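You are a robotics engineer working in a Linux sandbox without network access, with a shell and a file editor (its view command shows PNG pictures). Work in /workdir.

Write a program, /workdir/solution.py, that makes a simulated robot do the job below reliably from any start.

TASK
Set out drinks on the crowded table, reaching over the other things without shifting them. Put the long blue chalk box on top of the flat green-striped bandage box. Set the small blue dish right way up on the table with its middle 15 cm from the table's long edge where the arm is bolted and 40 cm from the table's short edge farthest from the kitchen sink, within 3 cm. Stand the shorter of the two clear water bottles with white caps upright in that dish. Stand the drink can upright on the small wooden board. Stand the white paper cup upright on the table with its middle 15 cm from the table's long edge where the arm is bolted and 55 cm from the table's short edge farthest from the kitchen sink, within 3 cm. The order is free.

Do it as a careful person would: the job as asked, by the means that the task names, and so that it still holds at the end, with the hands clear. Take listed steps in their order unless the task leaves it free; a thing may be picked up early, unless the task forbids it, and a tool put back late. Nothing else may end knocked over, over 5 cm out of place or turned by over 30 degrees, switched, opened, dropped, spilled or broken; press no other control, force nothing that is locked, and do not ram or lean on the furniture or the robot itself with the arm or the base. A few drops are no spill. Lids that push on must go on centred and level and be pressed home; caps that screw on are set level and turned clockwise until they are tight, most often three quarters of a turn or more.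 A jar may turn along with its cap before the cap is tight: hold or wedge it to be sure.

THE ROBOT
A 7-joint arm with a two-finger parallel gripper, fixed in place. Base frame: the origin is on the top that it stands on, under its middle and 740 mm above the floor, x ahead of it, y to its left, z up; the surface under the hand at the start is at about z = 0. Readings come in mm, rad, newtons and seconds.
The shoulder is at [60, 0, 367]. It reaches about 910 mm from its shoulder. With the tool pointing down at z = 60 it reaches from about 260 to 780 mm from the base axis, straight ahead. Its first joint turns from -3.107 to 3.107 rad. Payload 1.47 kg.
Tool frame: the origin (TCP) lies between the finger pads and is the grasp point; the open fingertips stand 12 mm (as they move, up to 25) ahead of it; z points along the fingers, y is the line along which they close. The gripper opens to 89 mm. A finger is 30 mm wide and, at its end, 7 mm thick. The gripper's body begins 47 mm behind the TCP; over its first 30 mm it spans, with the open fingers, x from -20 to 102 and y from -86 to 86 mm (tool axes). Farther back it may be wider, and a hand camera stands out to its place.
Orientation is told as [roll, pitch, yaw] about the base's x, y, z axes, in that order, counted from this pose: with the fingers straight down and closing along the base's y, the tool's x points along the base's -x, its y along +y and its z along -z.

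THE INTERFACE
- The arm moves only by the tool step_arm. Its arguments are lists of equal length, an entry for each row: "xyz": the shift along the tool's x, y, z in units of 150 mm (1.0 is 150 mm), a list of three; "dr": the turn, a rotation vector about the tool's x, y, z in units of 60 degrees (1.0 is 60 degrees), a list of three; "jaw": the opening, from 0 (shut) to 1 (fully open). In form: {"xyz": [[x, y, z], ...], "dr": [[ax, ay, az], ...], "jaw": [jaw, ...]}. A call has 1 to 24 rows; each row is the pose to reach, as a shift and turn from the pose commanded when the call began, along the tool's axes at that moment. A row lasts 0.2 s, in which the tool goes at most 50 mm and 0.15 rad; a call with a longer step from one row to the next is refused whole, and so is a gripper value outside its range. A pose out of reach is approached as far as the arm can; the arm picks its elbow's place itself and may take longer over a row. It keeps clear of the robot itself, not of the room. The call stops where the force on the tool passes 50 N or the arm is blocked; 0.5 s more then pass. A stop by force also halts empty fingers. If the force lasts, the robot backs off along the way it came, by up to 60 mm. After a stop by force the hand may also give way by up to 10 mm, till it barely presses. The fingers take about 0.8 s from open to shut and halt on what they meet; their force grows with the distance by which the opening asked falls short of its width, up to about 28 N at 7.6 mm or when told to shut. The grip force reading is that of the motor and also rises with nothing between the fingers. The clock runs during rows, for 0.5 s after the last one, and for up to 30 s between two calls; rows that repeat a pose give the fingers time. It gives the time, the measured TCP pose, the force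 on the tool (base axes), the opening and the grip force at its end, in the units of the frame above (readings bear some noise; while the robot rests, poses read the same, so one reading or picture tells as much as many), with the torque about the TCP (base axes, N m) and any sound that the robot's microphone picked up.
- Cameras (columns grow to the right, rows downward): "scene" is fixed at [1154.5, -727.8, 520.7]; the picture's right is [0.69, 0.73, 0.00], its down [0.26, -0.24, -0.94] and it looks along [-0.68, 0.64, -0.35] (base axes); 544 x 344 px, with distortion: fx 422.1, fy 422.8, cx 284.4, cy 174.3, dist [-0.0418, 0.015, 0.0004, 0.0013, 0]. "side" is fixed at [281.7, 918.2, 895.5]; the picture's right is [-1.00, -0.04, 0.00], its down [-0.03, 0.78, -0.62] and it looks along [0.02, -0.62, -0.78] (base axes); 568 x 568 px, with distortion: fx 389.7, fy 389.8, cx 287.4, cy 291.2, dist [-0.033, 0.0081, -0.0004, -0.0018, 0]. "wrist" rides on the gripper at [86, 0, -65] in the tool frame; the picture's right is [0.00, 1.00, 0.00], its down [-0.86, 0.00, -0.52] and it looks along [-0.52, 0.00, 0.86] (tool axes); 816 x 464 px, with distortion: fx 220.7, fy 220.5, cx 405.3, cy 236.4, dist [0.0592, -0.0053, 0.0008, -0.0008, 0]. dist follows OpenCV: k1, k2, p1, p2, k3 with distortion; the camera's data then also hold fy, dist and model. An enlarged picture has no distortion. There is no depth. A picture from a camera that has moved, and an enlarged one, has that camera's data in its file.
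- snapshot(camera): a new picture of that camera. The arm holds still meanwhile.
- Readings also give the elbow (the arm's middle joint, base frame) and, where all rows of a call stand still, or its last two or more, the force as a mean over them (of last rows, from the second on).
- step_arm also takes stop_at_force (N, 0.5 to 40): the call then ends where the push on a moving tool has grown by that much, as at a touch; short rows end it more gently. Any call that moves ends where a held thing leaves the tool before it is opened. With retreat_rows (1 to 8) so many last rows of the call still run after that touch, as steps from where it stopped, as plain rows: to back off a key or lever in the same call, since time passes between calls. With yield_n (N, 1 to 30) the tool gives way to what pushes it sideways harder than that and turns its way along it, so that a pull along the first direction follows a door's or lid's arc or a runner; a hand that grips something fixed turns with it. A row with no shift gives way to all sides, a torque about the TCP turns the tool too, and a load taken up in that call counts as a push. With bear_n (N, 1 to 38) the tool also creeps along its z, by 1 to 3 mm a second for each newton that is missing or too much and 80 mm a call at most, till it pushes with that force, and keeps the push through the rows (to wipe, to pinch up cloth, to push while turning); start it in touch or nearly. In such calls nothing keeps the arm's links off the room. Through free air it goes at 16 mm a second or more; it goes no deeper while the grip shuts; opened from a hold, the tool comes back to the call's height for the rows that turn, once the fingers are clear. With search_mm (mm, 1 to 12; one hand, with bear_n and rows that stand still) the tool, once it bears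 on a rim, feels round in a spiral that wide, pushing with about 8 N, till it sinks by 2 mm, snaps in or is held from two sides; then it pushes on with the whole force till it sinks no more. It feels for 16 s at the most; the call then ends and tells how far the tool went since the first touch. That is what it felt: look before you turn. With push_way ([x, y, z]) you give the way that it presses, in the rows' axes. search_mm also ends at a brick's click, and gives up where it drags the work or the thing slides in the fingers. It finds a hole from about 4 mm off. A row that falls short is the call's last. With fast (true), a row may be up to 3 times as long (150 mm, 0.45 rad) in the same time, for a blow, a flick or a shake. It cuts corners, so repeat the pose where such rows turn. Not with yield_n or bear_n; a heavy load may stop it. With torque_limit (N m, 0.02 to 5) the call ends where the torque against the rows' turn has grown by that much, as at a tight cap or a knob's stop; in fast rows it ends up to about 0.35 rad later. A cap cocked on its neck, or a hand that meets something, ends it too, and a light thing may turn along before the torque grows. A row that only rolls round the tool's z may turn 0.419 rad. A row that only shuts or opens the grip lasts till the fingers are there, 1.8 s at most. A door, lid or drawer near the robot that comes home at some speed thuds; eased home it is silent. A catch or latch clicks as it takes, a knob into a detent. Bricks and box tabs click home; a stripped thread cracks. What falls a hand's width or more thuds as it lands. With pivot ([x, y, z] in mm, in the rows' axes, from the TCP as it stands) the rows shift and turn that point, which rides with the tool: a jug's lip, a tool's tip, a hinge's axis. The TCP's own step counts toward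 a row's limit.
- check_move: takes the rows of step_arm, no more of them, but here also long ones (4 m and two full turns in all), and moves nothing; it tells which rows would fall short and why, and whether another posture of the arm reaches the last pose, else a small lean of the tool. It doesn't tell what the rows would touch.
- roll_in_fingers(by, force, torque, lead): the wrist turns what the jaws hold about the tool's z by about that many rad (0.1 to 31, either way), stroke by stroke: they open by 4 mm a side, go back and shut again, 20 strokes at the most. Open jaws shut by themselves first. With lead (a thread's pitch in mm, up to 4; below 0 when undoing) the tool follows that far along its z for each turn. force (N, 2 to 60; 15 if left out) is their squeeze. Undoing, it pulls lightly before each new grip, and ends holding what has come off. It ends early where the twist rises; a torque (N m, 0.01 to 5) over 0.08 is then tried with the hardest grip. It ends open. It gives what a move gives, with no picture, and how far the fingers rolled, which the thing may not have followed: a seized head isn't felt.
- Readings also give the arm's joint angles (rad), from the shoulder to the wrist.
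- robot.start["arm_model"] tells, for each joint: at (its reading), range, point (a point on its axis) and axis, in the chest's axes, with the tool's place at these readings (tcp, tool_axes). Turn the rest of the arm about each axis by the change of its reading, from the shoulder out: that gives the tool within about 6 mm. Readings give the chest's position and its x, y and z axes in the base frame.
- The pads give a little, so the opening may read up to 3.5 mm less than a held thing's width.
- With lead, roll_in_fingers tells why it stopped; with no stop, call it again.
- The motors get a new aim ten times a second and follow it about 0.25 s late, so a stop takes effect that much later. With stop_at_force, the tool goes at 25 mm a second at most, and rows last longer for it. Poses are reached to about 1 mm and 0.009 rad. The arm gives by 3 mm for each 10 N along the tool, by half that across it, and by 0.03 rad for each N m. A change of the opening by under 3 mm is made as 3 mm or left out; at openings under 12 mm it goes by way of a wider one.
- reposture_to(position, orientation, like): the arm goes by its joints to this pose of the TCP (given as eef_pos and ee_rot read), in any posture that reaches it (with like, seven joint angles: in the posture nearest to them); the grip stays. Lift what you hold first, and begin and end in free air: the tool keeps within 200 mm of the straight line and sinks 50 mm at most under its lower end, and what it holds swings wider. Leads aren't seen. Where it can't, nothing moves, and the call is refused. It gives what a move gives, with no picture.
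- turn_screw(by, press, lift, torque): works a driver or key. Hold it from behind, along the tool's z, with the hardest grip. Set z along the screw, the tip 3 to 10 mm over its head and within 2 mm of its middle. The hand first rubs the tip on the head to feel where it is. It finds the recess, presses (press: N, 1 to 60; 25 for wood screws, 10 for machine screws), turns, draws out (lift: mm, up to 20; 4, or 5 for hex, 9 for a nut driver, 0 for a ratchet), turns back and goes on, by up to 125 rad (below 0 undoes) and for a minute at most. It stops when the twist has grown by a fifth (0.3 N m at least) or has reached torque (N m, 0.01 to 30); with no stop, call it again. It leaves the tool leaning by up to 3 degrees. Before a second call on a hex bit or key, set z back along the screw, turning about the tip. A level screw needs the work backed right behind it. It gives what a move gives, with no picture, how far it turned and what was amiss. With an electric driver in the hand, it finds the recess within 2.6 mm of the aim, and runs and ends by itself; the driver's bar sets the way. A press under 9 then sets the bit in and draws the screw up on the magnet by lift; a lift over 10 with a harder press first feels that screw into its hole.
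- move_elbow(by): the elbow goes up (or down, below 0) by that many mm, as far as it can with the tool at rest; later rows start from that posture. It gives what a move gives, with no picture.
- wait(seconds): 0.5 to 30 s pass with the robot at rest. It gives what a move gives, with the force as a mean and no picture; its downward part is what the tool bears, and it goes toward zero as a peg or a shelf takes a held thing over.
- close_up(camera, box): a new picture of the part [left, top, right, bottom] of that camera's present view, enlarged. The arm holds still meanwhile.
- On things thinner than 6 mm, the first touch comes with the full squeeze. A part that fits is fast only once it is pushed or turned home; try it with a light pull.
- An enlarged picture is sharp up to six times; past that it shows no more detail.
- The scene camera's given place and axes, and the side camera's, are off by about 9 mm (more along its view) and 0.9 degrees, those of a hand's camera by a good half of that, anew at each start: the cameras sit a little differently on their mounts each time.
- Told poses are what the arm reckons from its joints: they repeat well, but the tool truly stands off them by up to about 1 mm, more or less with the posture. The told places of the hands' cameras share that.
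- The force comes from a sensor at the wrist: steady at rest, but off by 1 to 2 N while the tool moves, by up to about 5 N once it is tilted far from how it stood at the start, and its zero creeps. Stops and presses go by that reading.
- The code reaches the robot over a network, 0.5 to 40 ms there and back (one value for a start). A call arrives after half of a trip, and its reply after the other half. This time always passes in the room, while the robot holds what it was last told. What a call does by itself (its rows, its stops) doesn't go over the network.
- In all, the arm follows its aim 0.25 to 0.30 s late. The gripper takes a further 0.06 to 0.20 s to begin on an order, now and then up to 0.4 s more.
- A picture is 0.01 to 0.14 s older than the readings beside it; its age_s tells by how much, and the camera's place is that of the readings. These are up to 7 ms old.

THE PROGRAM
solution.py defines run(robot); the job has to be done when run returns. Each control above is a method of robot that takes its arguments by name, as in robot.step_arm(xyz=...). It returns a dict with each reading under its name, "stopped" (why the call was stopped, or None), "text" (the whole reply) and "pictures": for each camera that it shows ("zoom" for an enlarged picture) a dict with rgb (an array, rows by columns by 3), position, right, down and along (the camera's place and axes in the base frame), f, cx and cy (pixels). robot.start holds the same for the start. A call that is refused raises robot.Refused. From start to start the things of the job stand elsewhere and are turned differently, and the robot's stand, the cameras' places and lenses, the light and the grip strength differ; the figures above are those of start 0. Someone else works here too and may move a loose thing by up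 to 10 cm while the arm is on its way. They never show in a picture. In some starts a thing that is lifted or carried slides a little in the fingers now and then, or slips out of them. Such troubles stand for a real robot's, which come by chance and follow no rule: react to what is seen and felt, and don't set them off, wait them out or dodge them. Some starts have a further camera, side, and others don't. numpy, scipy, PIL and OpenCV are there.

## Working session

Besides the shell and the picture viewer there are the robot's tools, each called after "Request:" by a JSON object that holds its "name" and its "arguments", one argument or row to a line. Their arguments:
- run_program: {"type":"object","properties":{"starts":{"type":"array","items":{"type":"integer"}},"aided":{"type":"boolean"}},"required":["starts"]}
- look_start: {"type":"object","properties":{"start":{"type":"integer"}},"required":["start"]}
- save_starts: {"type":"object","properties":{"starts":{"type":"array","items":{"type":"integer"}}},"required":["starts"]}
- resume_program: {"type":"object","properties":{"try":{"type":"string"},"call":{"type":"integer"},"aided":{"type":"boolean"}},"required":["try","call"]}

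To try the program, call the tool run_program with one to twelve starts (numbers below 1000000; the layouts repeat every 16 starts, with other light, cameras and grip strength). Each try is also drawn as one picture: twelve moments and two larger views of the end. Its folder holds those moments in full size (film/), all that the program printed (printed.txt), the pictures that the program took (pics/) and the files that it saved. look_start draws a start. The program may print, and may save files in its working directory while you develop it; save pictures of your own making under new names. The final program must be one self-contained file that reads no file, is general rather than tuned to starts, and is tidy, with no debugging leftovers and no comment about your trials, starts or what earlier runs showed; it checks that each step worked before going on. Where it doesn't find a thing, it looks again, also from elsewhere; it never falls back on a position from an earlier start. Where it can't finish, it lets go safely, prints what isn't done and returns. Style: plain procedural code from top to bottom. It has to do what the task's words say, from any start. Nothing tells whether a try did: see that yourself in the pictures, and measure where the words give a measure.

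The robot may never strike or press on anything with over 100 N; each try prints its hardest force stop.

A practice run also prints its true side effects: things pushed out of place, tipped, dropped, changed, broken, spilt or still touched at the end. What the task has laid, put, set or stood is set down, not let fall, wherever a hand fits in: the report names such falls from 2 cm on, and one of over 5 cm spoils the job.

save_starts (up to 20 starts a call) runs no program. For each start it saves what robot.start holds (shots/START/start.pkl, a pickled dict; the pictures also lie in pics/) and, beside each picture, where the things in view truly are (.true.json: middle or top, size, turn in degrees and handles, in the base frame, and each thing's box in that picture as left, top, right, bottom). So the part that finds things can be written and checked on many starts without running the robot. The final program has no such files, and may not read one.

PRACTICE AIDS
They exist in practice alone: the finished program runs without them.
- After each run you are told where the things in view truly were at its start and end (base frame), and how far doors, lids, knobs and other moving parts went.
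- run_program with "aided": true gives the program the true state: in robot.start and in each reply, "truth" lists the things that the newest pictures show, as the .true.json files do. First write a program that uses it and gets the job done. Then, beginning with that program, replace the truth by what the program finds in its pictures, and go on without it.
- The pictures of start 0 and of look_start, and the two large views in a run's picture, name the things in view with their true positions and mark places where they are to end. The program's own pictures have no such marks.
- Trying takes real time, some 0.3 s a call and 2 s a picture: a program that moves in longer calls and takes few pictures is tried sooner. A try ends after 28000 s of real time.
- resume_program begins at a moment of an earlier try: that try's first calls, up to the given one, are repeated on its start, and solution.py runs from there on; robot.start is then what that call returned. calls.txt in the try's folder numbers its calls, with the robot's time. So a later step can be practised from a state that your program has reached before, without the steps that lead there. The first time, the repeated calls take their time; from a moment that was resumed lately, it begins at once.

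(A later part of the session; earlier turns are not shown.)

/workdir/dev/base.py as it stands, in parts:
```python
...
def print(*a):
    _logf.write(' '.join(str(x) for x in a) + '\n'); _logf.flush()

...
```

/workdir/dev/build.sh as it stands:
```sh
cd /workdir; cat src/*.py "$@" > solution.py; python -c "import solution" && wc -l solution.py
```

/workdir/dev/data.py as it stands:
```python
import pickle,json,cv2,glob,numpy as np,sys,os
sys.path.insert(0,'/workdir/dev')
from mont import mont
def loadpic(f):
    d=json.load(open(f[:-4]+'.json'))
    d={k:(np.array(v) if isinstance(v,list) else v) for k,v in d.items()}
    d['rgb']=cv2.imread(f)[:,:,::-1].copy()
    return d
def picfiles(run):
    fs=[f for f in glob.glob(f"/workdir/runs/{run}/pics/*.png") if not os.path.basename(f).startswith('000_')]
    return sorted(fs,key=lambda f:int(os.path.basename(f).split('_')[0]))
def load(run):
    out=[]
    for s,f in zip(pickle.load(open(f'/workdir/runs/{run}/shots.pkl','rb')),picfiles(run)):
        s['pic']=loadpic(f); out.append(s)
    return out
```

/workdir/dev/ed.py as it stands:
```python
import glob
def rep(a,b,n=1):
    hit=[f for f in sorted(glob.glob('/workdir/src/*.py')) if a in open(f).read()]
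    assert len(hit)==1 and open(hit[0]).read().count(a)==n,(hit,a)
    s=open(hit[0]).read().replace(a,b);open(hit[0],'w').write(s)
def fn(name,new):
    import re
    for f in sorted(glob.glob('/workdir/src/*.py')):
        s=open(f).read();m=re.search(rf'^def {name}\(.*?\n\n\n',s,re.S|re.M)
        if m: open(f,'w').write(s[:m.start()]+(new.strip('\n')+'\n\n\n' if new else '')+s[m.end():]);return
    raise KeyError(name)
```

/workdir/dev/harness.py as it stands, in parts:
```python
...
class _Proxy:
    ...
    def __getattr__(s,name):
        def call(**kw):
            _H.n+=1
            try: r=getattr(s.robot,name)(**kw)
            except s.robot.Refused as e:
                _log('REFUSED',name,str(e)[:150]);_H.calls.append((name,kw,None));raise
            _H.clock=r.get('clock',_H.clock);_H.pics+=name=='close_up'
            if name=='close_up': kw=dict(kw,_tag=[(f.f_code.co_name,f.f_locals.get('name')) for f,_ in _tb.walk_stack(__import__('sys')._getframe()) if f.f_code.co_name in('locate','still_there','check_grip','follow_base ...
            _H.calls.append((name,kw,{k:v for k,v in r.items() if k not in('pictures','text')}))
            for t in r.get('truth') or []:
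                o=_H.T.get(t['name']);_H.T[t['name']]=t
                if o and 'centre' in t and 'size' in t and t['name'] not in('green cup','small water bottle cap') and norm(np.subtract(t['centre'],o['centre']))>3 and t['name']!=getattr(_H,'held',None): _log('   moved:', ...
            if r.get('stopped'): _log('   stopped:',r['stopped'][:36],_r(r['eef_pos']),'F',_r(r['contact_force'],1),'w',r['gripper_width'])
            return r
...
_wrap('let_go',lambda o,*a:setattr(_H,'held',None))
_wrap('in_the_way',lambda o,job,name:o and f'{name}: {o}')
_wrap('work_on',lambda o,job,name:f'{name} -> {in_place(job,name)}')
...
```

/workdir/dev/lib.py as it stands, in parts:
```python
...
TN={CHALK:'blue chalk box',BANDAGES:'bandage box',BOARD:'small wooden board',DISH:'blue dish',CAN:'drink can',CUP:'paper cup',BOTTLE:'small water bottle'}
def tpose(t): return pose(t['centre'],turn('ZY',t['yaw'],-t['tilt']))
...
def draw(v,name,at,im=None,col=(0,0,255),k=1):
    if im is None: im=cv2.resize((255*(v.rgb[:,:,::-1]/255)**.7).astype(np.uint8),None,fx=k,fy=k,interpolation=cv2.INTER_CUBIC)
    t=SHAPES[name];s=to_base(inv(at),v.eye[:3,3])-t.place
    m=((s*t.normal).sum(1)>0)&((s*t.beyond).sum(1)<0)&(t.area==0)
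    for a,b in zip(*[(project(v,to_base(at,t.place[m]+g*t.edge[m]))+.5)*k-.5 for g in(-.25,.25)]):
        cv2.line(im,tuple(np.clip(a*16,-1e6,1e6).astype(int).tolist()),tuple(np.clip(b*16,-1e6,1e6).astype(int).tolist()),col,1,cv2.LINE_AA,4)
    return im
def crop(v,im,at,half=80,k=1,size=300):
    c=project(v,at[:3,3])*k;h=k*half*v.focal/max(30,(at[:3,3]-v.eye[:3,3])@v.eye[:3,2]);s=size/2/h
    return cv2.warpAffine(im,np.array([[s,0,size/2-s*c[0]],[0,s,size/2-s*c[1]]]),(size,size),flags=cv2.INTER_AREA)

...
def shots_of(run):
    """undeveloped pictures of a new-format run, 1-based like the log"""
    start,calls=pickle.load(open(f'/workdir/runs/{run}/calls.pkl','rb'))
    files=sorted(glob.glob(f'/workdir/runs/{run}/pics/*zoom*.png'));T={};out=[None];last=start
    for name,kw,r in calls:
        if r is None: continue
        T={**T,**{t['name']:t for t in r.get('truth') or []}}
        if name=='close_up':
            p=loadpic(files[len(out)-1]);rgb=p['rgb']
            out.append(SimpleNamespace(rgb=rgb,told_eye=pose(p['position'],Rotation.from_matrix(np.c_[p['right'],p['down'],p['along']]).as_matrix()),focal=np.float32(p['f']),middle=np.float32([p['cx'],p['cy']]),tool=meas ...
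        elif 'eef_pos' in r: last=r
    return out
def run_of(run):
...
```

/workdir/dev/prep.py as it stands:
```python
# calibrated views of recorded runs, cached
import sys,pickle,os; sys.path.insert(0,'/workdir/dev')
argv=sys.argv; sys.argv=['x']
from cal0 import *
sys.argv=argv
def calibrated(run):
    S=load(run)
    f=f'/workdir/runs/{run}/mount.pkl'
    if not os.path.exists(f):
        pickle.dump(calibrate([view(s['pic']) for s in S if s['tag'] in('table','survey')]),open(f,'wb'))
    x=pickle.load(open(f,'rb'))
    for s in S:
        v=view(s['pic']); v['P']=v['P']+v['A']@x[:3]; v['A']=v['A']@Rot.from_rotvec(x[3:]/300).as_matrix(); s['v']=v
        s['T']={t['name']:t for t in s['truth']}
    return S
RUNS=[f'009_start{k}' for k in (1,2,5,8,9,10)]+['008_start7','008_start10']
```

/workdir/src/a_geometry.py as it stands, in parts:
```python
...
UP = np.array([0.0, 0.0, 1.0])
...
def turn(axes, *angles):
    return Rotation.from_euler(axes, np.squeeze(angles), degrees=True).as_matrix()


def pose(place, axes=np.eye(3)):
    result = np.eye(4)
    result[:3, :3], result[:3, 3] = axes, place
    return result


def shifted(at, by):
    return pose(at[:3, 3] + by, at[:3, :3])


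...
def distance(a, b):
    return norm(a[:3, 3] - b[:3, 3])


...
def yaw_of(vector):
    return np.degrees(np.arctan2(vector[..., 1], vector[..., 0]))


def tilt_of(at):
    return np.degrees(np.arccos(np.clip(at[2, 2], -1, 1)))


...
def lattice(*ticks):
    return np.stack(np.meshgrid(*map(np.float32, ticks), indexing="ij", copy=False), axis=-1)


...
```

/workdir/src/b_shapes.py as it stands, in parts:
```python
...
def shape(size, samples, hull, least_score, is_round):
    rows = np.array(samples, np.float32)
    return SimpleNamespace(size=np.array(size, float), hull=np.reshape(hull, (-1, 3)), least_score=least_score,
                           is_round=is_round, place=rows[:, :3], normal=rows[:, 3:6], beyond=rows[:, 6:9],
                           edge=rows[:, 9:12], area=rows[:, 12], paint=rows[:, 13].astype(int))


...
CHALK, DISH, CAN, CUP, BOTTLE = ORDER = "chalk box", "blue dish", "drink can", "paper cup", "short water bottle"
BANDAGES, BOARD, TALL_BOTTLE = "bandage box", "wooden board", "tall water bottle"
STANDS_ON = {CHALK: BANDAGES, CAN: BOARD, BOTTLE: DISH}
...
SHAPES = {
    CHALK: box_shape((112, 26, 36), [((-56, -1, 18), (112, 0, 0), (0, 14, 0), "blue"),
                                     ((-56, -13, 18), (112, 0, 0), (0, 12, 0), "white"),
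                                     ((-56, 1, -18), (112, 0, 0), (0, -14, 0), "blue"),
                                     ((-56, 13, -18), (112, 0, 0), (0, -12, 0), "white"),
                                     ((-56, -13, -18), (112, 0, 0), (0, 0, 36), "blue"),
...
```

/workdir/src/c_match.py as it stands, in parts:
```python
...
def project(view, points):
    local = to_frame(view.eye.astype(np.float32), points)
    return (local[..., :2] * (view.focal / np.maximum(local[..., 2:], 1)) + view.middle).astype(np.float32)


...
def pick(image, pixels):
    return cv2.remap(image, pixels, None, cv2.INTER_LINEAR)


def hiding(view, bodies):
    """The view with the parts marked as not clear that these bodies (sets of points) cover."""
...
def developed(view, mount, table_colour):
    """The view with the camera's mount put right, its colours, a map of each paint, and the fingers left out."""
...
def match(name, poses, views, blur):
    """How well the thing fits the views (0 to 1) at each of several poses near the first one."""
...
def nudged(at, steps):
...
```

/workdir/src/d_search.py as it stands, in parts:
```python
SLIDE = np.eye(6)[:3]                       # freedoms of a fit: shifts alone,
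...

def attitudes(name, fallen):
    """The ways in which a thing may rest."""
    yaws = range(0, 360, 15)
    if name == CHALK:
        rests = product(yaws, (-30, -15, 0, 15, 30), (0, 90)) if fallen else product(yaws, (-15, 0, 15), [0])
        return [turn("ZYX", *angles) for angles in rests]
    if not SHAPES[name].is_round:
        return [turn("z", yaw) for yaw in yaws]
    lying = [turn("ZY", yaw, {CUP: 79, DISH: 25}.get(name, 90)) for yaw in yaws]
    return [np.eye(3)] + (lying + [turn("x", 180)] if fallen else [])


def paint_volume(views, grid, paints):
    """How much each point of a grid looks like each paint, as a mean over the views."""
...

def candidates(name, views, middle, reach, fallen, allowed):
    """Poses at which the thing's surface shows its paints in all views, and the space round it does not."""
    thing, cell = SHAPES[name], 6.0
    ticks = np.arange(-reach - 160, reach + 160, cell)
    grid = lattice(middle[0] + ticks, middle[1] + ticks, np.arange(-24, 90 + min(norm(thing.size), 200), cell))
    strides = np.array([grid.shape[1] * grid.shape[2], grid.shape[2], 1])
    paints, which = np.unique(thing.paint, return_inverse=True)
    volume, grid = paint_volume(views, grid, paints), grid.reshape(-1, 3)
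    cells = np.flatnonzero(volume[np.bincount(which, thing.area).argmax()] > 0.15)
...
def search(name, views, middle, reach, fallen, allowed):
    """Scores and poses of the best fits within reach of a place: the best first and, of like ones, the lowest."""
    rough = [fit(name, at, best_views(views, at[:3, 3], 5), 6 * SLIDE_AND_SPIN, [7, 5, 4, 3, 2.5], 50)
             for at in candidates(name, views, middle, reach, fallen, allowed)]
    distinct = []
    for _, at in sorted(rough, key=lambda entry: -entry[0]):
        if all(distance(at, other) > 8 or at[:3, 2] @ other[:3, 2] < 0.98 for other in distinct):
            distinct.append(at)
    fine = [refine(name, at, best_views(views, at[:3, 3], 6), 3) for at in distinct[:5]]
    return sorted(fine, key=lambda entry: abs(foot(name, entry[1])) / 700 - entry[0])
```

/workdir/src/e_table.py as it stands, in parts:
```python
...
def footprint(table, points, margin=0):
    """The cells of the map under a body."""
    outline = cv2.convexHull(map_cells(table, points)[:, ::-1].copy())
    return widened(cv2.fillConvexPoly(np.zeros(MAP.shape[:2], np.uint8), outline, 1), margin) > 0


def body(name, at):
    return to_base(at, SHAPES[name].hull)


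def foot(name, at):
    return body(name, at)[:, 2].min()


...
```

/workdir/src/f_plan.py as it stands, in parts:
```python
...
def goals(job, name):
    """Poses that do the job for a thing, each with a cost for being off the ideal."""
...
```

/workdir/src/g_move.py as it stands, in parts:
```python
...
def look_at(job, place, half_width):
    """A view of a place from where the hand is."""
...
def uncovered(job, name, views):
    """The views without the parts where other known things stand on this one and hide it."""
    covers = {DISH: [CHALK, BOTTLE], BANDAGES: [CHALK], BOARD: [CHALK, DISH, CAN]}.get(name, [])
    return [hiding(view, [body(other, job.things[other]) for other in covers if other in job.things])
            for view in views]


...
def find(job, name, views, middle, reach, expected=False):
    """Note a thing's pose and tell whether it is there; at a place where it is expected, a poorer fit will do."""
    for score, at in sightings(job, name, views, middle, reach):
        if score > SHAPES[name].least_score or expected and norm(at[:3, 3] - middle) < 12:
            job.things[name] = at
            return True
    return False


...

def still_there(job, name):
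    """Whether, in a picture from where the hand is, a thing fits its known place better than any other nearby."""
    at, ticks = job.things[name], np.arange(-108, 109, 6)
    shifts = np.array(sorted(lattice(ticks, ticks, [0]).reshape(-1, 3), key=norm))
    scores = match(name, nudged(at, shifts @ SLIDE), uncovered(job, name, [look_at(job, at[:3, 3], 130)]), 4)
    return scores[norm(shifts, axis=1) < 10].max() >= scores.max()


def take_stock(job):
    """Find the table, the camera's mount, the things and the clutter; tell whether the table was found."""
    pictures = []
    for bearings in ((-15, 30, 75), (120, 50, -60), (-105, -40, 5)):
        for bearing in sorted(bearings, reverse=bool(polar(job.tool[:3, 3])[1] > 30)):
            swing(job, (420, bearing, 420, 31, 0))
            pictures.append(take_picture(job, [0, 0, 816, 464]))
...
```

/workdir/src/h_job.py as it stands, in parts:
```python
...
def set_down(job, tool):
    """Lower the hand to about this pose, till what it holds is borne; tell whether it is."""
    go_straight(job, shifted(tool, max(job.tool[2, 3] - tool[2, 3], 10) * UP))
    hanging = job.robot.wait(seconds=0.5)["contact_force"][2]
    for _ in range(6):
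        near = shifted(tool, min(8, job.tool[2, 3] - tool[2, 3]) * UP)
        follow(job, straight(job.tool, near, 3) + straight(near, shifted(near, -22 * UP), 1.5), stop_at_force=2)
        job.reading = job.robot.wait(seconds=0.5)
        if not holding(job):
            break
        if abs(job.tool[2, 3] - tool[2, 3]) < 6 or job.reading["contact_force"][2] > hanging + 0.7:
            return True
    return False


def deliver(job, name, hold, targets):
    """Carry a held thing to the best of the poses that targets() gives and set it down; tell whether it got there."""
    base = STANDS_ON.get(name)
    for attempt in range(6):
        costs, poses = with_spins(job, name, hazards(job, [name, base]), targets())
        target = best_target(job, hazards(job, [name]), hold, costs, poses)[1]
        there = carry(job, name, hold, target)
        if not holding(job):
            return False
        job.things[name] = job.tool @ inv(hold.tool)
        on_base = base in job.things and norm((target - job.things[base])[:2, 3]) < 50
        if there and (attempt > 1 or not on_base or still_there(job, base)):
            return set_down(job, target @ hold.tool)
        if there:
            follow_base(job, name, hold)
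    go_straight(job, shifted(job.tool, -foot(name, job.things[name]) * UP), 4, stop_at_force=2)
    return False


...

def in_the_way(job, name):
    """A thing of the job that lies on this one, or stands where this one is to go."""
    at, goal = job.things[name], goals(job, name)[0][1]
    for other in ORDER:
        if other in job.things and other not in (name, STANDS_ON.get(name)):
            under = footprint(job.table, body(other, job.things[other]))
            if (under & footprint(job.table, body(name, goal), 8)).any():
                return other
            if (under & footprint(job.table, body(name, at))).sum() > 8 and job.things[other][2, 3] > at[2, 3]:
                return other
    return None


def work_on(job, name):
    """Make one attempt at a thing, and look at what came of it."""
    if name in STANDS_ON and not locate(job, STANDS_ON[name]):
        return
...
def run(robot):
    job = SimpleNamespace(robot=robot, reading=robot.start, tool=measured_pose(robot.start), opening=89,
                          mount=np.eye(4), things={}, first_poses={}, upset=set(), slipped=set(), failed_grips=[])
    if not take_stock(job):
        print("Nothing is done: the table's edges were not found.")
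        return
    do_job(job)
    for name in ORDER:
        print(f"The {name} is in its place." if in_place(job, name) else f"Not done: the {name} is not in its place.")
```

View /tmp/a.png

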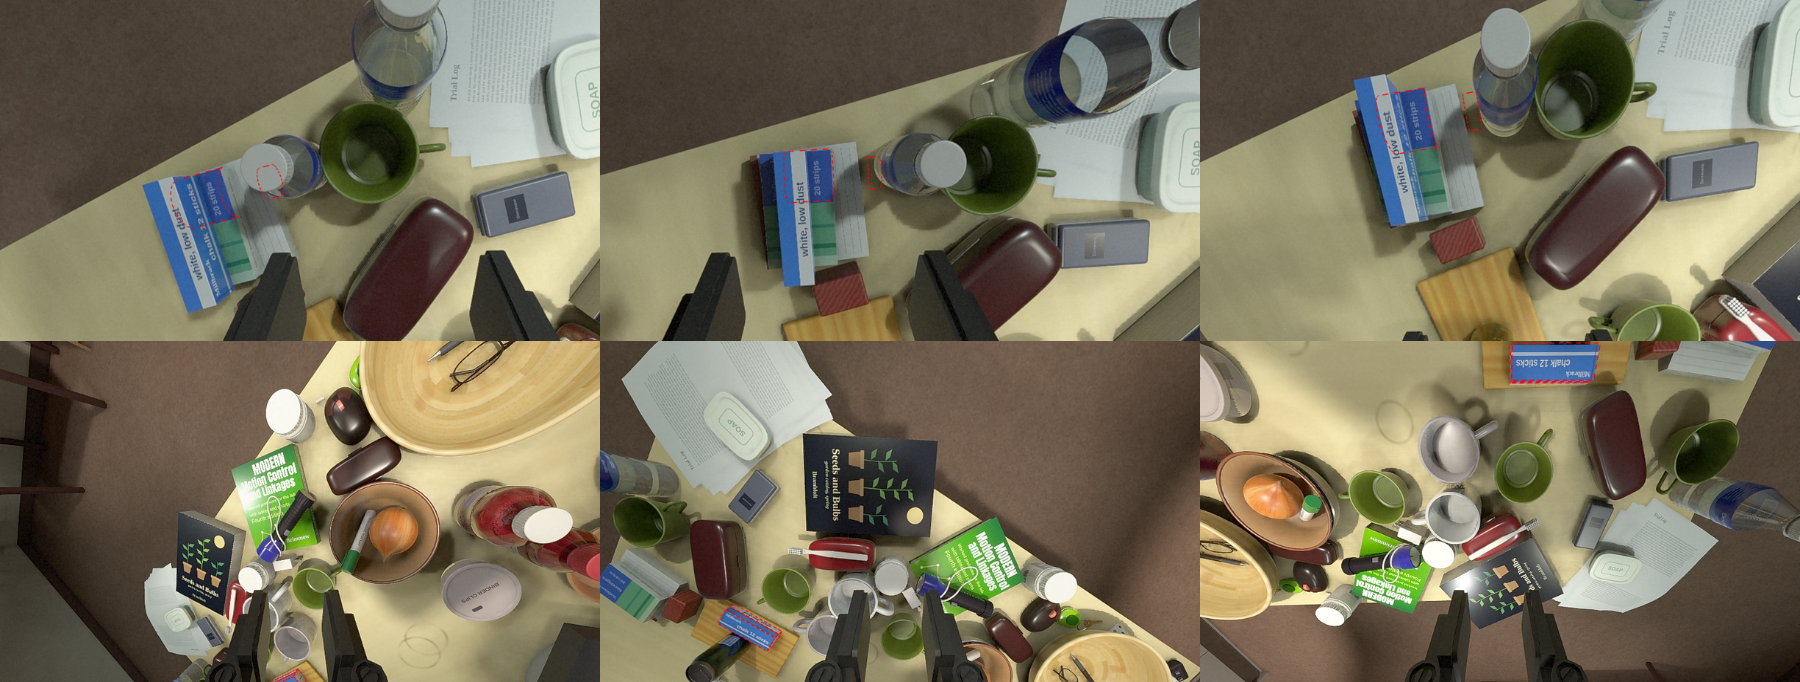

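```bash
cd /workdir && sed -i "s#files=sorted(glob.glob(f'/workdir/runs/{run}/pics/\*zoom\*.png'))#files=sorted(glob.glob(f'/workdir/runs/{run}/pics/*zoom*.png'),key=lambda f:int(os.path.basename(f).split('_')[0]))#" dev/lib.py && ls runs/017_start205/pics | head -3 && cat > /tmp/t1.py <<'EOF'
exec(open('/workdir/dev/lib.py').read())
ims=[]
for run,name,ks in (('017_start205',CHALK,(33,34,35)),('017_start212',BOTTLE,(164,165,166))):
    job=run_of(run);V=job.V(*ks);t=job.S[ks[-1]].T[TN[name]];print(t)
    at=tpose(t);ok=lambda p:np.ones(len(p),bool)
    for fallen in (False,True):
        t0=time.time();C=candidates(name,V,at[:3,3],140,fallen,ok)
        print(fallen,[(int(distance(c,at)),int(tilt_of(c))) for c in C][:20],round(time.time()-t0,1))
        R=search(name,V,at[:3,3],140,fallen,ok);print([(float(round(s,2)),int(distance(a,at)),int(tilt_of(a))) for s,a in R],round(time.time()-t0,1))
    ims+=[cv2.resize(draw(v,name,R[0][1]),(600,341)) for v in V]
cv2.imwrite('/tmp/a.png',np.vstack([np.hstack(ims[:3]),np.hstack(ims[3:])]))
EOF
python /tmp/t1.py
```

```text
000_scene.json
000_scene.png
000_side.json
{'name': 'blue chalk box', 'centre': [569.0, 199.0, 30.0], 'size': [112.0, 26.0, 36.0], 'yaw': 45.0, 'tilt': 95, 'foot_top_z': [11.0, 49.0]}
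False [(124, 15), (110, 15), (102, 15), (118, 15), (99, 15), (117, 15), (107, 0), (112, 0), (118, 15), (86, 15), (89, 15), (105, 15), (107, 15), (103, 15), (118, 14), (86, 15), (100, 15), (83, 15), (136, 15), (95, 15)] 0.5
[(0.2, 126, 15), (0.22, 97, 0), (0.2, 48, 0), (0.2, 62, 0), (0.21, 86, 15)] 1.4
True [(108, 90), (101, 90), (108, 90), (123, 90), (117, 90), (134, 90), (101, 90), (116, 15), (98, 90), (93, 90), (105, 90), (109, 15), (55, 89), (79, 90), (112, 15), (119, 90), (107, 90), (116, 15), (119, 29), (90, 90)] 1.9
[(0.3, 91, 84), (0.31, 62, 90), (0.29, 87, 96), (0.28, 55, 89), (0.26, 69, 89)] 4.4
{'name': 'small water bottle', 'centre': [393.0, 283.0, 24.0], 'size': [50.0, 50.0, 126.0], 'yaw': -132.0, 'tilt': 90, 'foot_top_z': [-7.0, 55.0]}
False [(40, 0), (56, 0), (31, 0), (119, 0), (72, 0), (91, 0), (51, 0), (60, 0), (73, 0), (83, 0), (95, 0), (68, 0), (122, 0), (108, 0), (109, 0), (104, 0), (113, 0), (90, 0), (93, 0), (86, 0)] 0.0
[(0.25, 40, 7), (0.27, 58, 19), (0.24, 18, 0), (0.24, 18, 0), (0.21, 50, 0)] 0.4
True [(16, 90), (55, 90), (13, 90), (96, 90), (38, 90), (49, 90), (62, 90), (80, 90), (73, 90), (14, 90), (39, 89), (75, 90), (100, 90), (93, 90), (18, 89), (100, 90), (104, 89), (35, 90), (67, 90), (24, 90)] 0.2
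[(0.37, 0, 90), (0.37, 0, 90), (0.31, 7, 90), (0.24, 18, 0), (0.25, 87, 90)] 0.9
```

View /tmp/a.png

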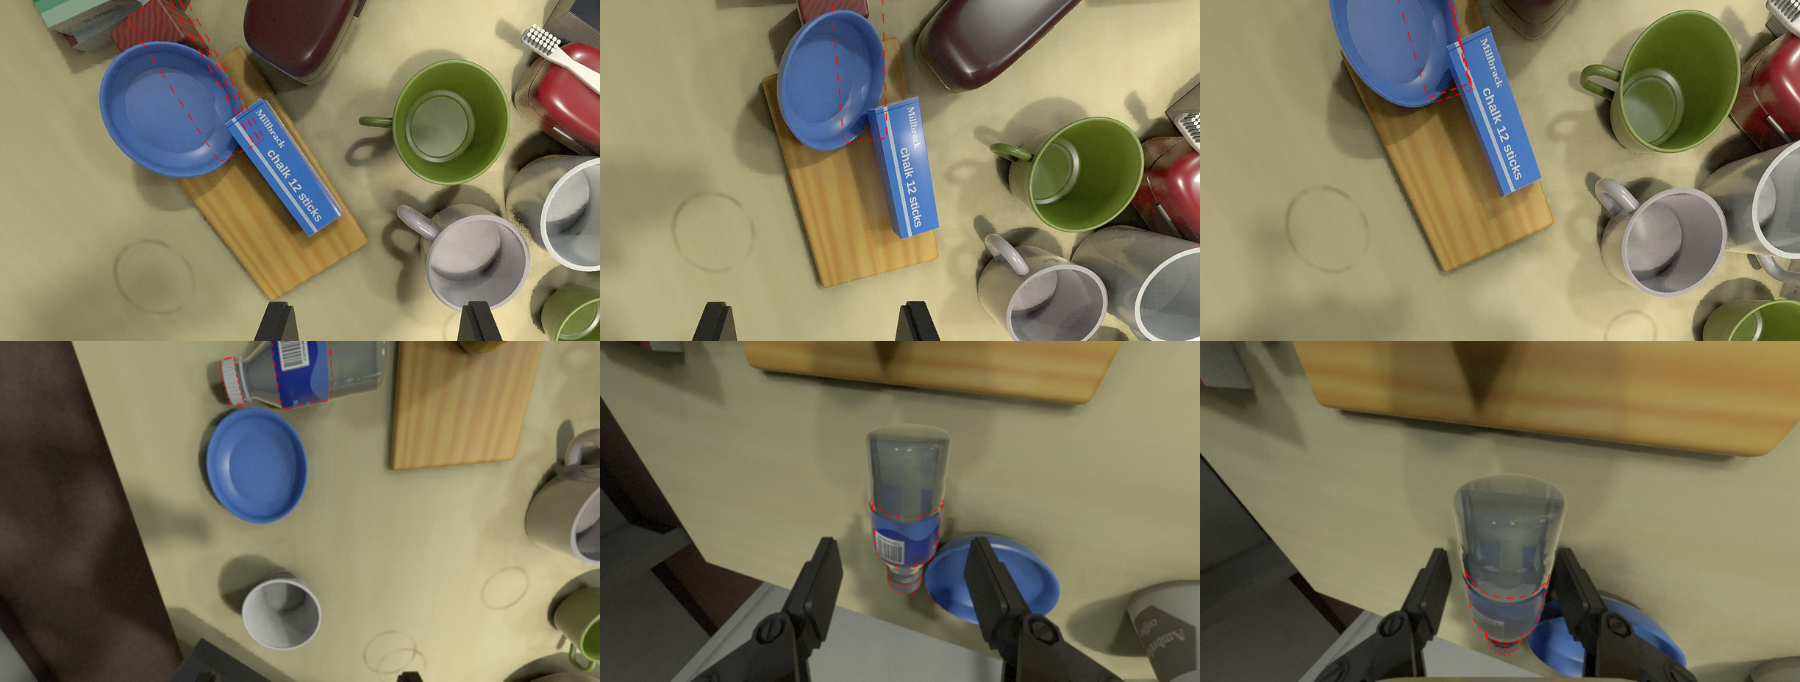

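```bash
cd /workdir && cat > dev/mkbench.py <<'EOF'
exec(open('/workdir/dev/lib.py').read())
os.makedirs('/workdir/bench',exist_ok=True)
for d in sorted(sum([glob.glob(f'/workdir/runs/{p}_*') for p in sys.argv[1:]],[])):
    run=os.path.basename(d)
    if not os.path.exists(d+'/calls.pkl'): continue
    job=run_of(run);S=job.S;k=13;seen=set();out=[]
    while k+2<len(S):
        tg=S[k].tag
        if tg and tg[0][0]=='locate' and S[k+2].tag==tg:
            name=tg[0][1];t=S[k+2].T.get(TN[name]);key=(name,tuple(np.rint(np.array(t['centre'])/8)))
            if key not in seen: seen.add(key);out.append((run,name,k,t,S[k:k+3]))
            k+=3
        else: k+=1
    pickle.dump((job.mount,job.table_colour,job.table,out),open(f'/workdir/bench/{run}.pkl','wb'));print(run,len(out),end='; ')
EOF
python dev/mkbench.py 013 015 016 017; du -sh bench; df -h /workdir | tail -1
```

```text
013_start103 14; 013_start110 12; 013_start112 15; 013_start115 13; 013_start117 12; 013_start120 12; 013_start121 14; 013_start123 12; 013_start130 12; 015_start103 12; 015_start121 12; 015_start127 12; 015_start129 14; 015_start138 12; 015_start200 12; 015_start201 13; 015_start202 12; 016_start202 18; 016_start203 17; 016_start208 15; 016_start215 18; 016_start217 17; 017_start203 17; 017_start204 21; 017_start205 22; 017_start207 17; 017_start208 20; 017_start212 18; 017_start214 18; 017_start215 18; 1.9G	bench
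/dev/vda        252G  6.3G   75G   8% /
```

```bash
cd /workdir && cat > dev/bench.py <<'EOF'
exec(open('/workdir/dev/lib.py').read())
cv2.setNumThreads(1)
from multiprocessing import Pool
def one(f):
    mount,col,table,cases=pickle.load(open(f,'rb'));res=[];rng=np.random.default_rng(1)
    for run,name,k,t,S in cases:
        off=np.r_[rng.uniform(-40,40,2),0]
        if name in(BANDAGES,BOARD): continue
        V=[developed(s,mount,col) for s in S];at=tpose(t)
        if sum(pick(v.clear,project(v,at[None,None,:3,3]))[0,0] for v in V)<2: continue
        if name==DISH: V=[hiding(v,[body(o,tpose(S[2].T[TN[o]])) for o in(CHALK,BOTTLE)]) for v in V]
        t0=time.time();R=search(name,V,at[:3,3]+off,140,True,lambda p:np.ones(len(p),bool))
        def good(a):
            if distance(a,at)>8: return False
            if name==CHALK: return abs(abs(a[2,2])-abs(at[2,2]))<.3
            return abs(tilt_of(a)-t['tilt'])<12
        res.append((run,name,k,t['tilt'],bool(R) and good(R[0][1]),max([s for s,a in R if good(a)],default=0),max([s for s,a in R if not good(a)],default=0),time.time()-t0,distance(R[0][1],at) if R else 0,tilt_of(R[0][1]) if R else 0))
    return res
res=sum(Pool(2).map(one,sorted(glob.glob('/workdir/bench/'+(sys.argv[1] if len(sys.argv)>1 else '*')+'.pkl')),1),[])
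for r in res:
    if not r[4] or r[5]<SHAPES[r[1]].least_score: print(*r[:5],*np.round(r[5:],2))
print(len(res),'cases',sum(r[4] for r in res),'good; mean time',np.mean([r[7] for r in res]))
EOF
export OMP_NUM_THREADS=1; time python dev/bench.py
```

```text
013_start103 short water bottle 122 0 False 0.0 0.27 0.77 86.21 90.0
013_start110 short water bottle 76 0 False 0.0 0.24 0.75 110.81 90.0
013_start112 short water bottle 74 0 False 0.0 0.24 0.82 92.39 90.0
013_start115 short water bottle 56 0 False 0.0 0.29 0.74 95.14 90.0
013_start117 short water bottle 56 0 False 0.0 0.26 0.85 95.99 90.0
013_start120 short water bottle 56 0 False 0.0 0.24 0.76 110.61 90.0
013_start121 short water bottle 103 0 False 0.0 0.28 0.75 85.34 90.0
013_start123 short water bottle 56 0 False 0.0 0.25 0.77 107.9 90.0
013_start130 short water bottle 56 0 False 0.0 0.26 0.71 110.17 90.0
015_start103 short water bottle 67 0 False 0.0 0.29 0.77 85.86 90.0
015_start121 short water bottle 56 0 False 0.0 0.24 0.81 102.35 90.0
015_start127 short water bottle 56 0 False 0.0 0.26 0.77 112.88 90.0
015_start129 short water bottle 67 0 False 0.0 0.26 0.74 96.1 90.0
015_start138 short water bottle 128 0 False 0.0 0.24 0.72 109.79 90.0
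015_start200 short water bottle 56 0 False 0.0 0.28 0.73 93.47 90.0
015_start201 short water bottle 63 0 False 0.0 0.27 0.77 97.11 90.0
015_start202 short water bottle 114 0 False 0.0 0.25 0.72 106.75 90.0
016_start202 short water bottle 117 0 False 0.0 0.25 0.72 104.19 74.86
016_start203 short water bottle 132 0 False 0.0 0.27 0.72 97.1 90.0
016_start208 short water bottle 94 0 False 0.0 0.24 0.74 110.24 90.0
016_start208 short water bottle 99 0 False 0.0 0.28 0.79 90.17 90.0
016_start215 short water bottle 160 0 False 0.0 0.27 0.76 109.1 90.0
016_start217 short water bottle 112 0 False 0.0 0.25 0.74 103.21 90.0
017_start203 short water bottle 94 0 False 0.0 0.27 0.77 96.9 90.0
017_start204 short water bottle 94 0 False 0.0 0.27 0.7 87.7 90.0
017_start204 short water bottle 157 0 True 0.37 0.16 0.7 2.27 0.0
017_start205 short water bottle 129 0 False 0.0 0.39 0.73 107.93 90.0
017_start205 short water bottle 152 0 False 0.0 0.25 0.7 80.51 90.0
017_start207 short water bottle 94 0 False 0.0 0.28 0.74 92.51 90.0
017_start208 short water bottle 94 0 False 0.0 0.23 0.7 126.42 90.0
017_start208 short water bottle 99 91 True 0.35 0.28 0.46 2.74 97.45
017_start208 short water bottle 155 0 True 0.33 0.21 0.69 1.41 0.0
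017_start212 drink can 79 90 False 0.0 0.37 1.34 10.53 90.0
017_start212 short water bottle 138 0 False 0.0 0.23 0.77 109.72 90.0
017_start214 short water bottle 129 0 False 0.0 0.27 0.72 96.61 90.0
017_start214 short water bottle 134 0 False 0.0 0.26 0.74 103.28 90.0
017_start215 short water bottle 126 0 False 0.0 0.26 0.69 104.92 90.0
388 cases 354 good; mean time 1.2059549197708208
real	4m18.749s
user	8m23.052s
sys	0m2.834s
```

```bash
cd /workdir && python - <<'EOF'
exec(open('dev/ed.py').read())
fn('attitudes','''
def attitudes(name):
    """The ways in which a thing may rest, in groups: first those of its standing, then those after a fall."""
    yaws = range(0, 360, 15)
    if name == CHALK:
        return [[turn("ZYX", yaw, slope, roll) for yaw, slope in product(yaws, slopes)]
                for slopes, roll in (((-15, 0, 15), 0), ((-15, 0, 15), 90), ((-35, 35), 0), ((-35, 35), 90))]
    if not SHAPES[name].is_round:
        return [[turn("z", yaw) for yaw in yaws]]
    return [[np.eye(3)], [turn("ZY", yaw, {CUP: 79, DISH: 25}.get(name, 90)) for yaw in yaws], [turn("x", 180)]]
''')
fn('candidates','''
def candidates(name, views, middle, reach, groups, allowed):
    """Poses at which the thing's surface shows its paints in all views, and the space round it does not."""
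    thing, cell = SHAPES[name], 6.0
    ticks = np.arange(-reach - 160, reach + 160, cell)
    grid = lattice(middle[0] + ticks, middle[1] + ticks, np.arange(-24, 90 + min(norm(thing.size), 200), cell))
    strides = np.array([grid.shape[1] * grid.shape[2], grid.shape[2], 1])
    paints, which = np.unique(thing.paint, return_inverse=True)
    volume, grid = paint_volume(views, grid, paints), grid.reshape(-1, 3)
    cells = np.flatnonzero(volume[np.bincount(which, thing.area).argmax()] > 0.15)
    cells = cells[(norm(grid[cells, :2] - middle[:2], axis=1) < reach) & allowed(grid[cells])]
    random = np.random.default_rng(0)
    for turns in groups:
        found = []
        for number, axes in enumerate(turns):
            bottom = grid[cells, 2] - np.abs(axes[2]) @ thing.size / 2
            spots = cells[(bottom > -14) & (bottom < (20 if name == BOARD else 70))]
            chance = thing.area * np.maximum(thing.normal @ axes[2] + 0.25, 0)
            some = random.choice(len(chance), 60, p=chance / chance.sum())
            offsets = thing.place[some] @ axes.T
            outward = offsets * [1, 1, 0] + [0.1, 0, 0]
            ring = outward / np.abs(outward @ axes / (thing.size / 2 + 12)).max(axis=1)[:, None] + offsets * UP
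            inside, outside = (volume[which[some], spots[:, None] + np.rint(points / cell).astype(int) @ strides]
                               for points in (0.92 * offsets, ring))
            shown = [(inside - 0.6 * outside)[:, which[some] == k].mean(axis=1) for k in set(which[some])]
            merit = np.mean(shown, axis=0) + 0.5 * np.min(shown, axis=0)
            found.append(np.c_[merit, grid[spots], np.full(len(spots), number)][np.argsort(-merit)[:3000]])
        yield from varied_best(np.vstack(found), np.array(turns))
''')
rep('''def candidates(''','''def varied_best(found, turns):
    """Poses for the best rows (merit, place, number of the turn), spread over different places and turns."""
    poses = []
    while len(found) and len(poses) < 32:
        best = found[found[:, 0].argmax()]
        poses.append(pose(best[1:4], turns[int(best[4])]))
        gaps, unlike = norm(found[:, 1:4] - best[1:4], axis=1), norm(turns - turns[int(best[4])], axis=(1, 2)) > 0.9
        found[:, 0] -= 0.06 * (gaps < 45)
        found = found[(gaps > 22) | unlike[found[:, 4].astype(int)]]
    return poses


def candidates(''')
rep('''candidates(name, views, middle, reach, fallen, allowed)]''','''candidates(name, views, middle, reach, attitudes(name)[:None if fallen else 1], allowed)]''')
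EOF
export OMP_NUM_THREADS=1; time python dev/bench.py
```

```text
017_start205 short water bottle 152 0 True 0.36 0.25 1.22 2.13 0.0
017_start208 short water bottle 99 91 True 0.31 0.26 0.8 2.55 90.0
017_start208 short water bottle 155 0 True 0.34 0.21 1.11 1.37 0.0
017_start212 drink can 79 90 False 0.0 0.37 2.08 11.09 90.0
388 cases 387 good; mean time 1.8027701672819472
real	6m17.149s
user	12m15.784s
sys	0m1.698s
```

```bash
cd /workdir && cat > /tmp/t1.py <<'EOF'
exec(open('/workdir/dev/lib.py').read())
ims=[]
for run,name,k in (('017_start208',BOTTLE,99),('017_start208',BOTTLE,155),('017_start205',BOTTLE,152),('017_start212',CAN,79)):
    job=run_of(run);V=job.V(k,k+1,k+2);t=job.S[k+2].T[TN[name]];print(t)
    at=tpose(t);ok=lambda p:np.ones(len(p),bool)
    R=search(name,V,at[:3,3],140,True,ok);print([(float(round(s,2)),int(distance(a,at)),int(tilt_of(a)),int(yaw_of(a[:3,2]))) for s,a in R])
    ims+=[crop(v,draw(v,name,R[0][1]),at,100,size=290) for v in V]
cv2.imwrite('/tmp/a.png',np.vstack([np.hstack(ims[:6]),np.hstack(ims[6:])]))
EOF
python /tmp/t1.py; grep -h "drink can" runs/017_start212/log.txt | cut -c1-130 | sed -n '5,22p'; grep -h "search drink can.*T\(8\|9\)" runs/01[67]*/log.txt | cut -c1-130
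```

```text
{'name': 'small water bottle', 'centre': [460.0, 330.0, 24.0], 'size': [50.0, 50.0, 126.0], 'yaw': -87.0, 'tilt': 91, 'foot_top_z': [-12.0, 60.0]}
[(0.35, 2, 97, 7), (0.29, 2, 82, -172), (0.25, 16, 90, -167), (0.25, 32, 17, 79), (0.24, 22, 90, -169)]
{'name': 'small water bottle', 'centre': [367.0, 387.0, 63.0], 'size': [50.0, 50.0, 126.0], 'yaw': 112.0, 'tilt': 0, 'foot_top_z': [0.0, 126.0]}
[(0.34, 1, 0, 0), (0.33, 1, 0, 0), (0.21, 163, 90, 102), (0.21, 135, 90, -167), (0.2, 140, 0, 0)]
{'name': 'small water bottle', 'centre': [325.0, 310.0, 63.0], 'size': [50.0, 50.0, 126.0], 'yaw': 47.0, 'tilt': 0, 'foot_top_z': [0.0, 126.0]}
[(0.36, 2, 0, 0), (0.25, 125, 90, -96), (0.25, 125, 90, -96), (0.23, 73, 90, -104), (0.24, 84, 90, -91)]
{'name': 'drink can', 'centre': [351.0, 83.0, 27.0], 'size': [53.0, 53.0, 106.0], 'yaw': -45.0, 'tilt': 90, 'foot_top_z': [-7.0, 60.0]}
[(0.37, 10, 89, -134), (0.33, 17, 89, 44), (0.25, 13, 0, 0), (0.24, 13, 179, -107), (0.25, 176, 180, -97)]
267 p67  357s still_there drink can FALSE 0.38 d54.0
270 p67  362s take drink can FALSE w79.9 ff0.1 q[0.2,-0.6,0.0,2.8,0.0,1.2,-0.0]
279 p70  368s search drink can r140 0.37 [277,56,52] t0 err[1.0,1.7,-1.3] T0 | 0.12 d93
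279 p70  368s work_on drink can -> False
297 p76  384s search drink can r140 0.36 [277,56,52] t0 err[1.2,1.8,-1.3] T0 | 0.15 d184
297 p76  384s plan drink can cost 1.3 [224,14,76,-10,-151,-6] w53/80
302 p77  393s still_there drink can True 0.46 d0.0
305 p78  398s still_there drink can True 0.42 d0.0
306 p78  400s take drink can True w52.3 ff28.3 q[0.1,0.0,0.1,2.9,-0.3,0.4,2.9]
313 p78  410s INJECTED drop drink can [402,119,147] [351.0, 83.0, 27.0] 90
325 p81  422s search drink can r140 fallen 0.37 [347,84,17] t90 err[-3.9,0.8,-9.7] T90 | 0.35 d11
334 p84  431s search drink can r140 fallen 0.39 [350,84,25] t94 err[-1.2,1.2,-1.8] T90 | 0.32 d7
334 p84  431s work_on drink can -> False
352 p90  446s search drink can r140 fallen 0.39 [350,84,25] t94 err[-1.1,1.1,-1.7] T90 | 0.32 d7
352 p90  446s plan drink can cost inf 
352 p90  446s plan drink can cost inf 
352 p90  446s plan drink can cost 0.4 [302,16,25,4,29,2] w53/80
357 p91  455s still_there drink can True 0.43 d8.5
273 p68  370s search drink can r140 fallen 0.43 [324,-265,28] t90 err[-1.4,1.0,0.6] T90 | 0.42 d6
282 p71  379s search drink can r140 fallen 0.36 [325,-267,19] t90 err[-0.3,-1.3,-8.2] T90 | 0.33 d8
300 p77  395s search drink can r140 fallen 0.36 [324,-267,20] t90 err[-0.6,-0.7,-6.8] T90 | 0.33 d8
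329 p82  438s search drink can r140 fallen 0.39 [537,-60,29] t90 err[1.0,-1.6,2.2] T90 | 0.32 d13
347 p88  458s search drink can r140 fallen 0.40 [537,-59,26] t99 err[0.8,-1.1,-0.8] T90 | 0.34 d13
325 p81  422s search drink can r140 fallen 0.37 [347,84,17] t90 err[-3.9,0.8,-9.7] T90 | 0.35 d11
334 p84  431s search drink can r140 fallen 0.39 [350,84,25] t94 err[-1.2,1.2,-1.8] T90 | 0.32 d7
352 p90  446s search drink can r140 fallen 0.39 [350,84,25] t94 err[-1.1,1.1,-1.7] T90 | 0.32 d7
381 p95  488s search drink can r140 fallen 0.36 [370,391,23] t90 err[-0.4,0.8,-3.5] T90 | 0.31 d6
399 p101 506s search drink can r140 fallen 0.36 [369,391,23] t90 err[-0.6,0.6,-3.1] T90 | 0.34 d13
419 p106 533s search drink can r140 fallen 0.35 [370,391,23] t90 err[-0.4,0.7,-3.5] T90 | 0.31 d6
437 p112 550s search drink can r140 fallen 0.36 [369,391,22] t90 err[-0.5,0.6,-3.6] T90 | 0.24 d15
339 p83  445s search drink can r140 fallen 0.45 [416,84,22] t90 err[-2.6,1.0,-5.1] T90 | 0.39 d12
348 p86  453s search drink can r140 fallen 0.45 [416,84,20] t90 err[-3.0,1.5,-6.7] T90 | 0.40 d8
367 p92  472s search drink can r140 fallen 0.45 [416,85,20] t90 err[-2.8,1.6,-7.4] T90 | 0.40 d8
396 p97  513s search drink can r140 fallen 0.41 [452,377,21] t90 err[-1.3,1.5,-4.6] T90 | 0.36 d8
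414 p103 530s search drink can r140 fallen 0.41 [452,377,21] t90 err[-1.3,1.3,-4.6] T90 | 0.35 d8
```

View /tmp/a.png

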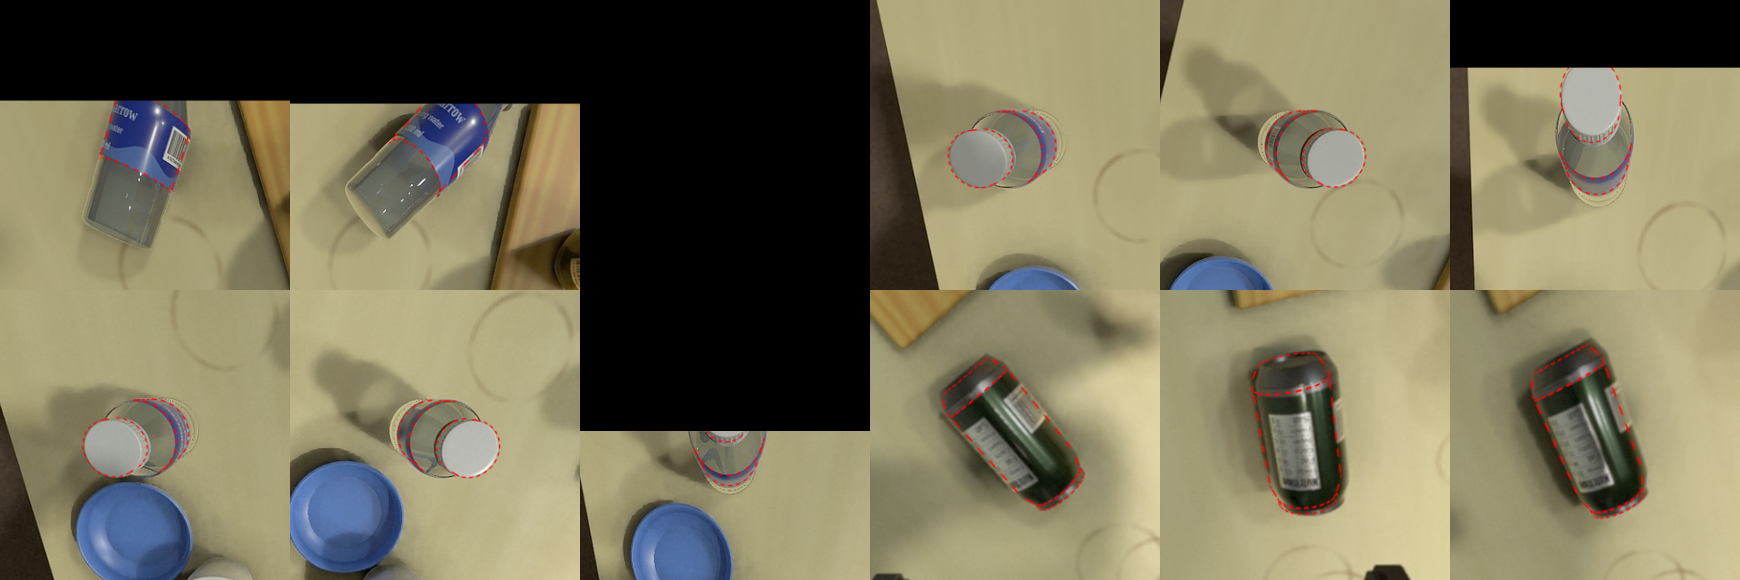

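```bash
cd /workdir && python - <<'EOF'
exec(open('dev/ed.py').read())
rep('''            job.things[name] = at
            return True''','''            job.things[name] = shifted(at, max(-foot(name, at), 0) * UP)
            return True''')
fn('still_there','''
def still_there(job, name):
    """Whether, in a picture from where the hand is, a thing fits its known place better than any other nearby.

    A place is doubted only once: where the thing is found in it again, it had not moved.
    """
    at, ticks = job.things[name], np.arange(-108, 109, 6)
    shifts = np.array(sorted(lattice(ticks, ticks, [0]).reshape(-1, 3), key=norm))
    scores = match(name, nudged(at, shifts @ SLIDE), uncovered(job, name, [look_at(job, at[:3, 3], 130)]), 4)
    if norm(shifts[scores.argmax()]) < 10 or any(distance(at, place) < 6 for place in job.doubted):
        return True
    job.doubted.append(at)
    return False
''')
rep('''slipped=set(), failed_grips=[])''','''slipped=set(), doubted=[],
                          failed_grips=[])''')
rep('''    for attempt in range(6):
        costs, poses''','''    for _ in range(6):
        costs, poses''')
rep('''(attempt > 1 or not on_base or still_there(job, base))''','''(not on_base or still_there(job, base))''')
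fn('in_the_way','''
def in_the_way(job, name):
    """A thing of the job that stands where this one is to go, lies on it, or has stopped it as it rolled."""
    at, goal = job.things[name], goals(job, name)[0][1]
    rolled = SHAPES[name].is_round and tilt_of(at) > 45 and foot(name, at) < 5
    for other in ORDER:
        if other == name or other not in job.things:
            continue
        under = footprint(job.table, body(other, job.things[other]))
        at_goal, over, beside = ((under & footprint(job.table, body(name, where), margin)).sum() > 4
                                 for where, margin in ((goal, 10), (at, 0), (at, 20)))
        on_it = over and job.things[other][2, 3] > at[2, 3]
        if (rolled and beside) or (other != STANDS_ON.get(name) and (at_goal or on_it)):
            return other
    return None
''')
EOF
sed -i "s/in('locate','still_there','check_grip','follow_base','survey','take','deliver')/in('locate','still_there','follow_base','survey','take','deliver')/" dev/harness.py
sh dev/build.sh dev/harness.py; sed -n '/INJECTED drop blue/,/search drink can r140/p' runs/017_start204/log.txt | cut -c1-140 | head -8; cat runs/017_start212/calls.txt | sed -n '580,586p' | cut -c1-100
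```

```text
1283 solution.py
156 p40  209s INJECTED drop blue dish [387,259,98] [410.0, 281.0, 13.0] 0
156 p40  209s carry FALSE
168 p43  222s search blue dish r140 fallen 0.82 [409,280,13] t2 err[-1.0,-1.1,-0.4] T0 | 0.81 d23
168 p43  222s work_on blue dish -> False
177 p46  229s search blue dish r140 fallen 0.81 [409,280,13] t1 err[-1.1,-1.3,-0.4] T0 | 0.81 d23
177 p46  229s plan blue dish cost 0.5 [401,37,32,17,-74,4] w7/30
182 p47  238s still_there blue dish True 0.82 d0.0
185 p48  241s still_there blue dish True 0.74 d0.0
580 740.8 s step_arm
581 741.8 s step_arm
582 743.3 s step_arm
583 744.9 s step_arm
584 746.5 s step_arm
585 748.0 s reposture_to
586 749.0 s wait
```

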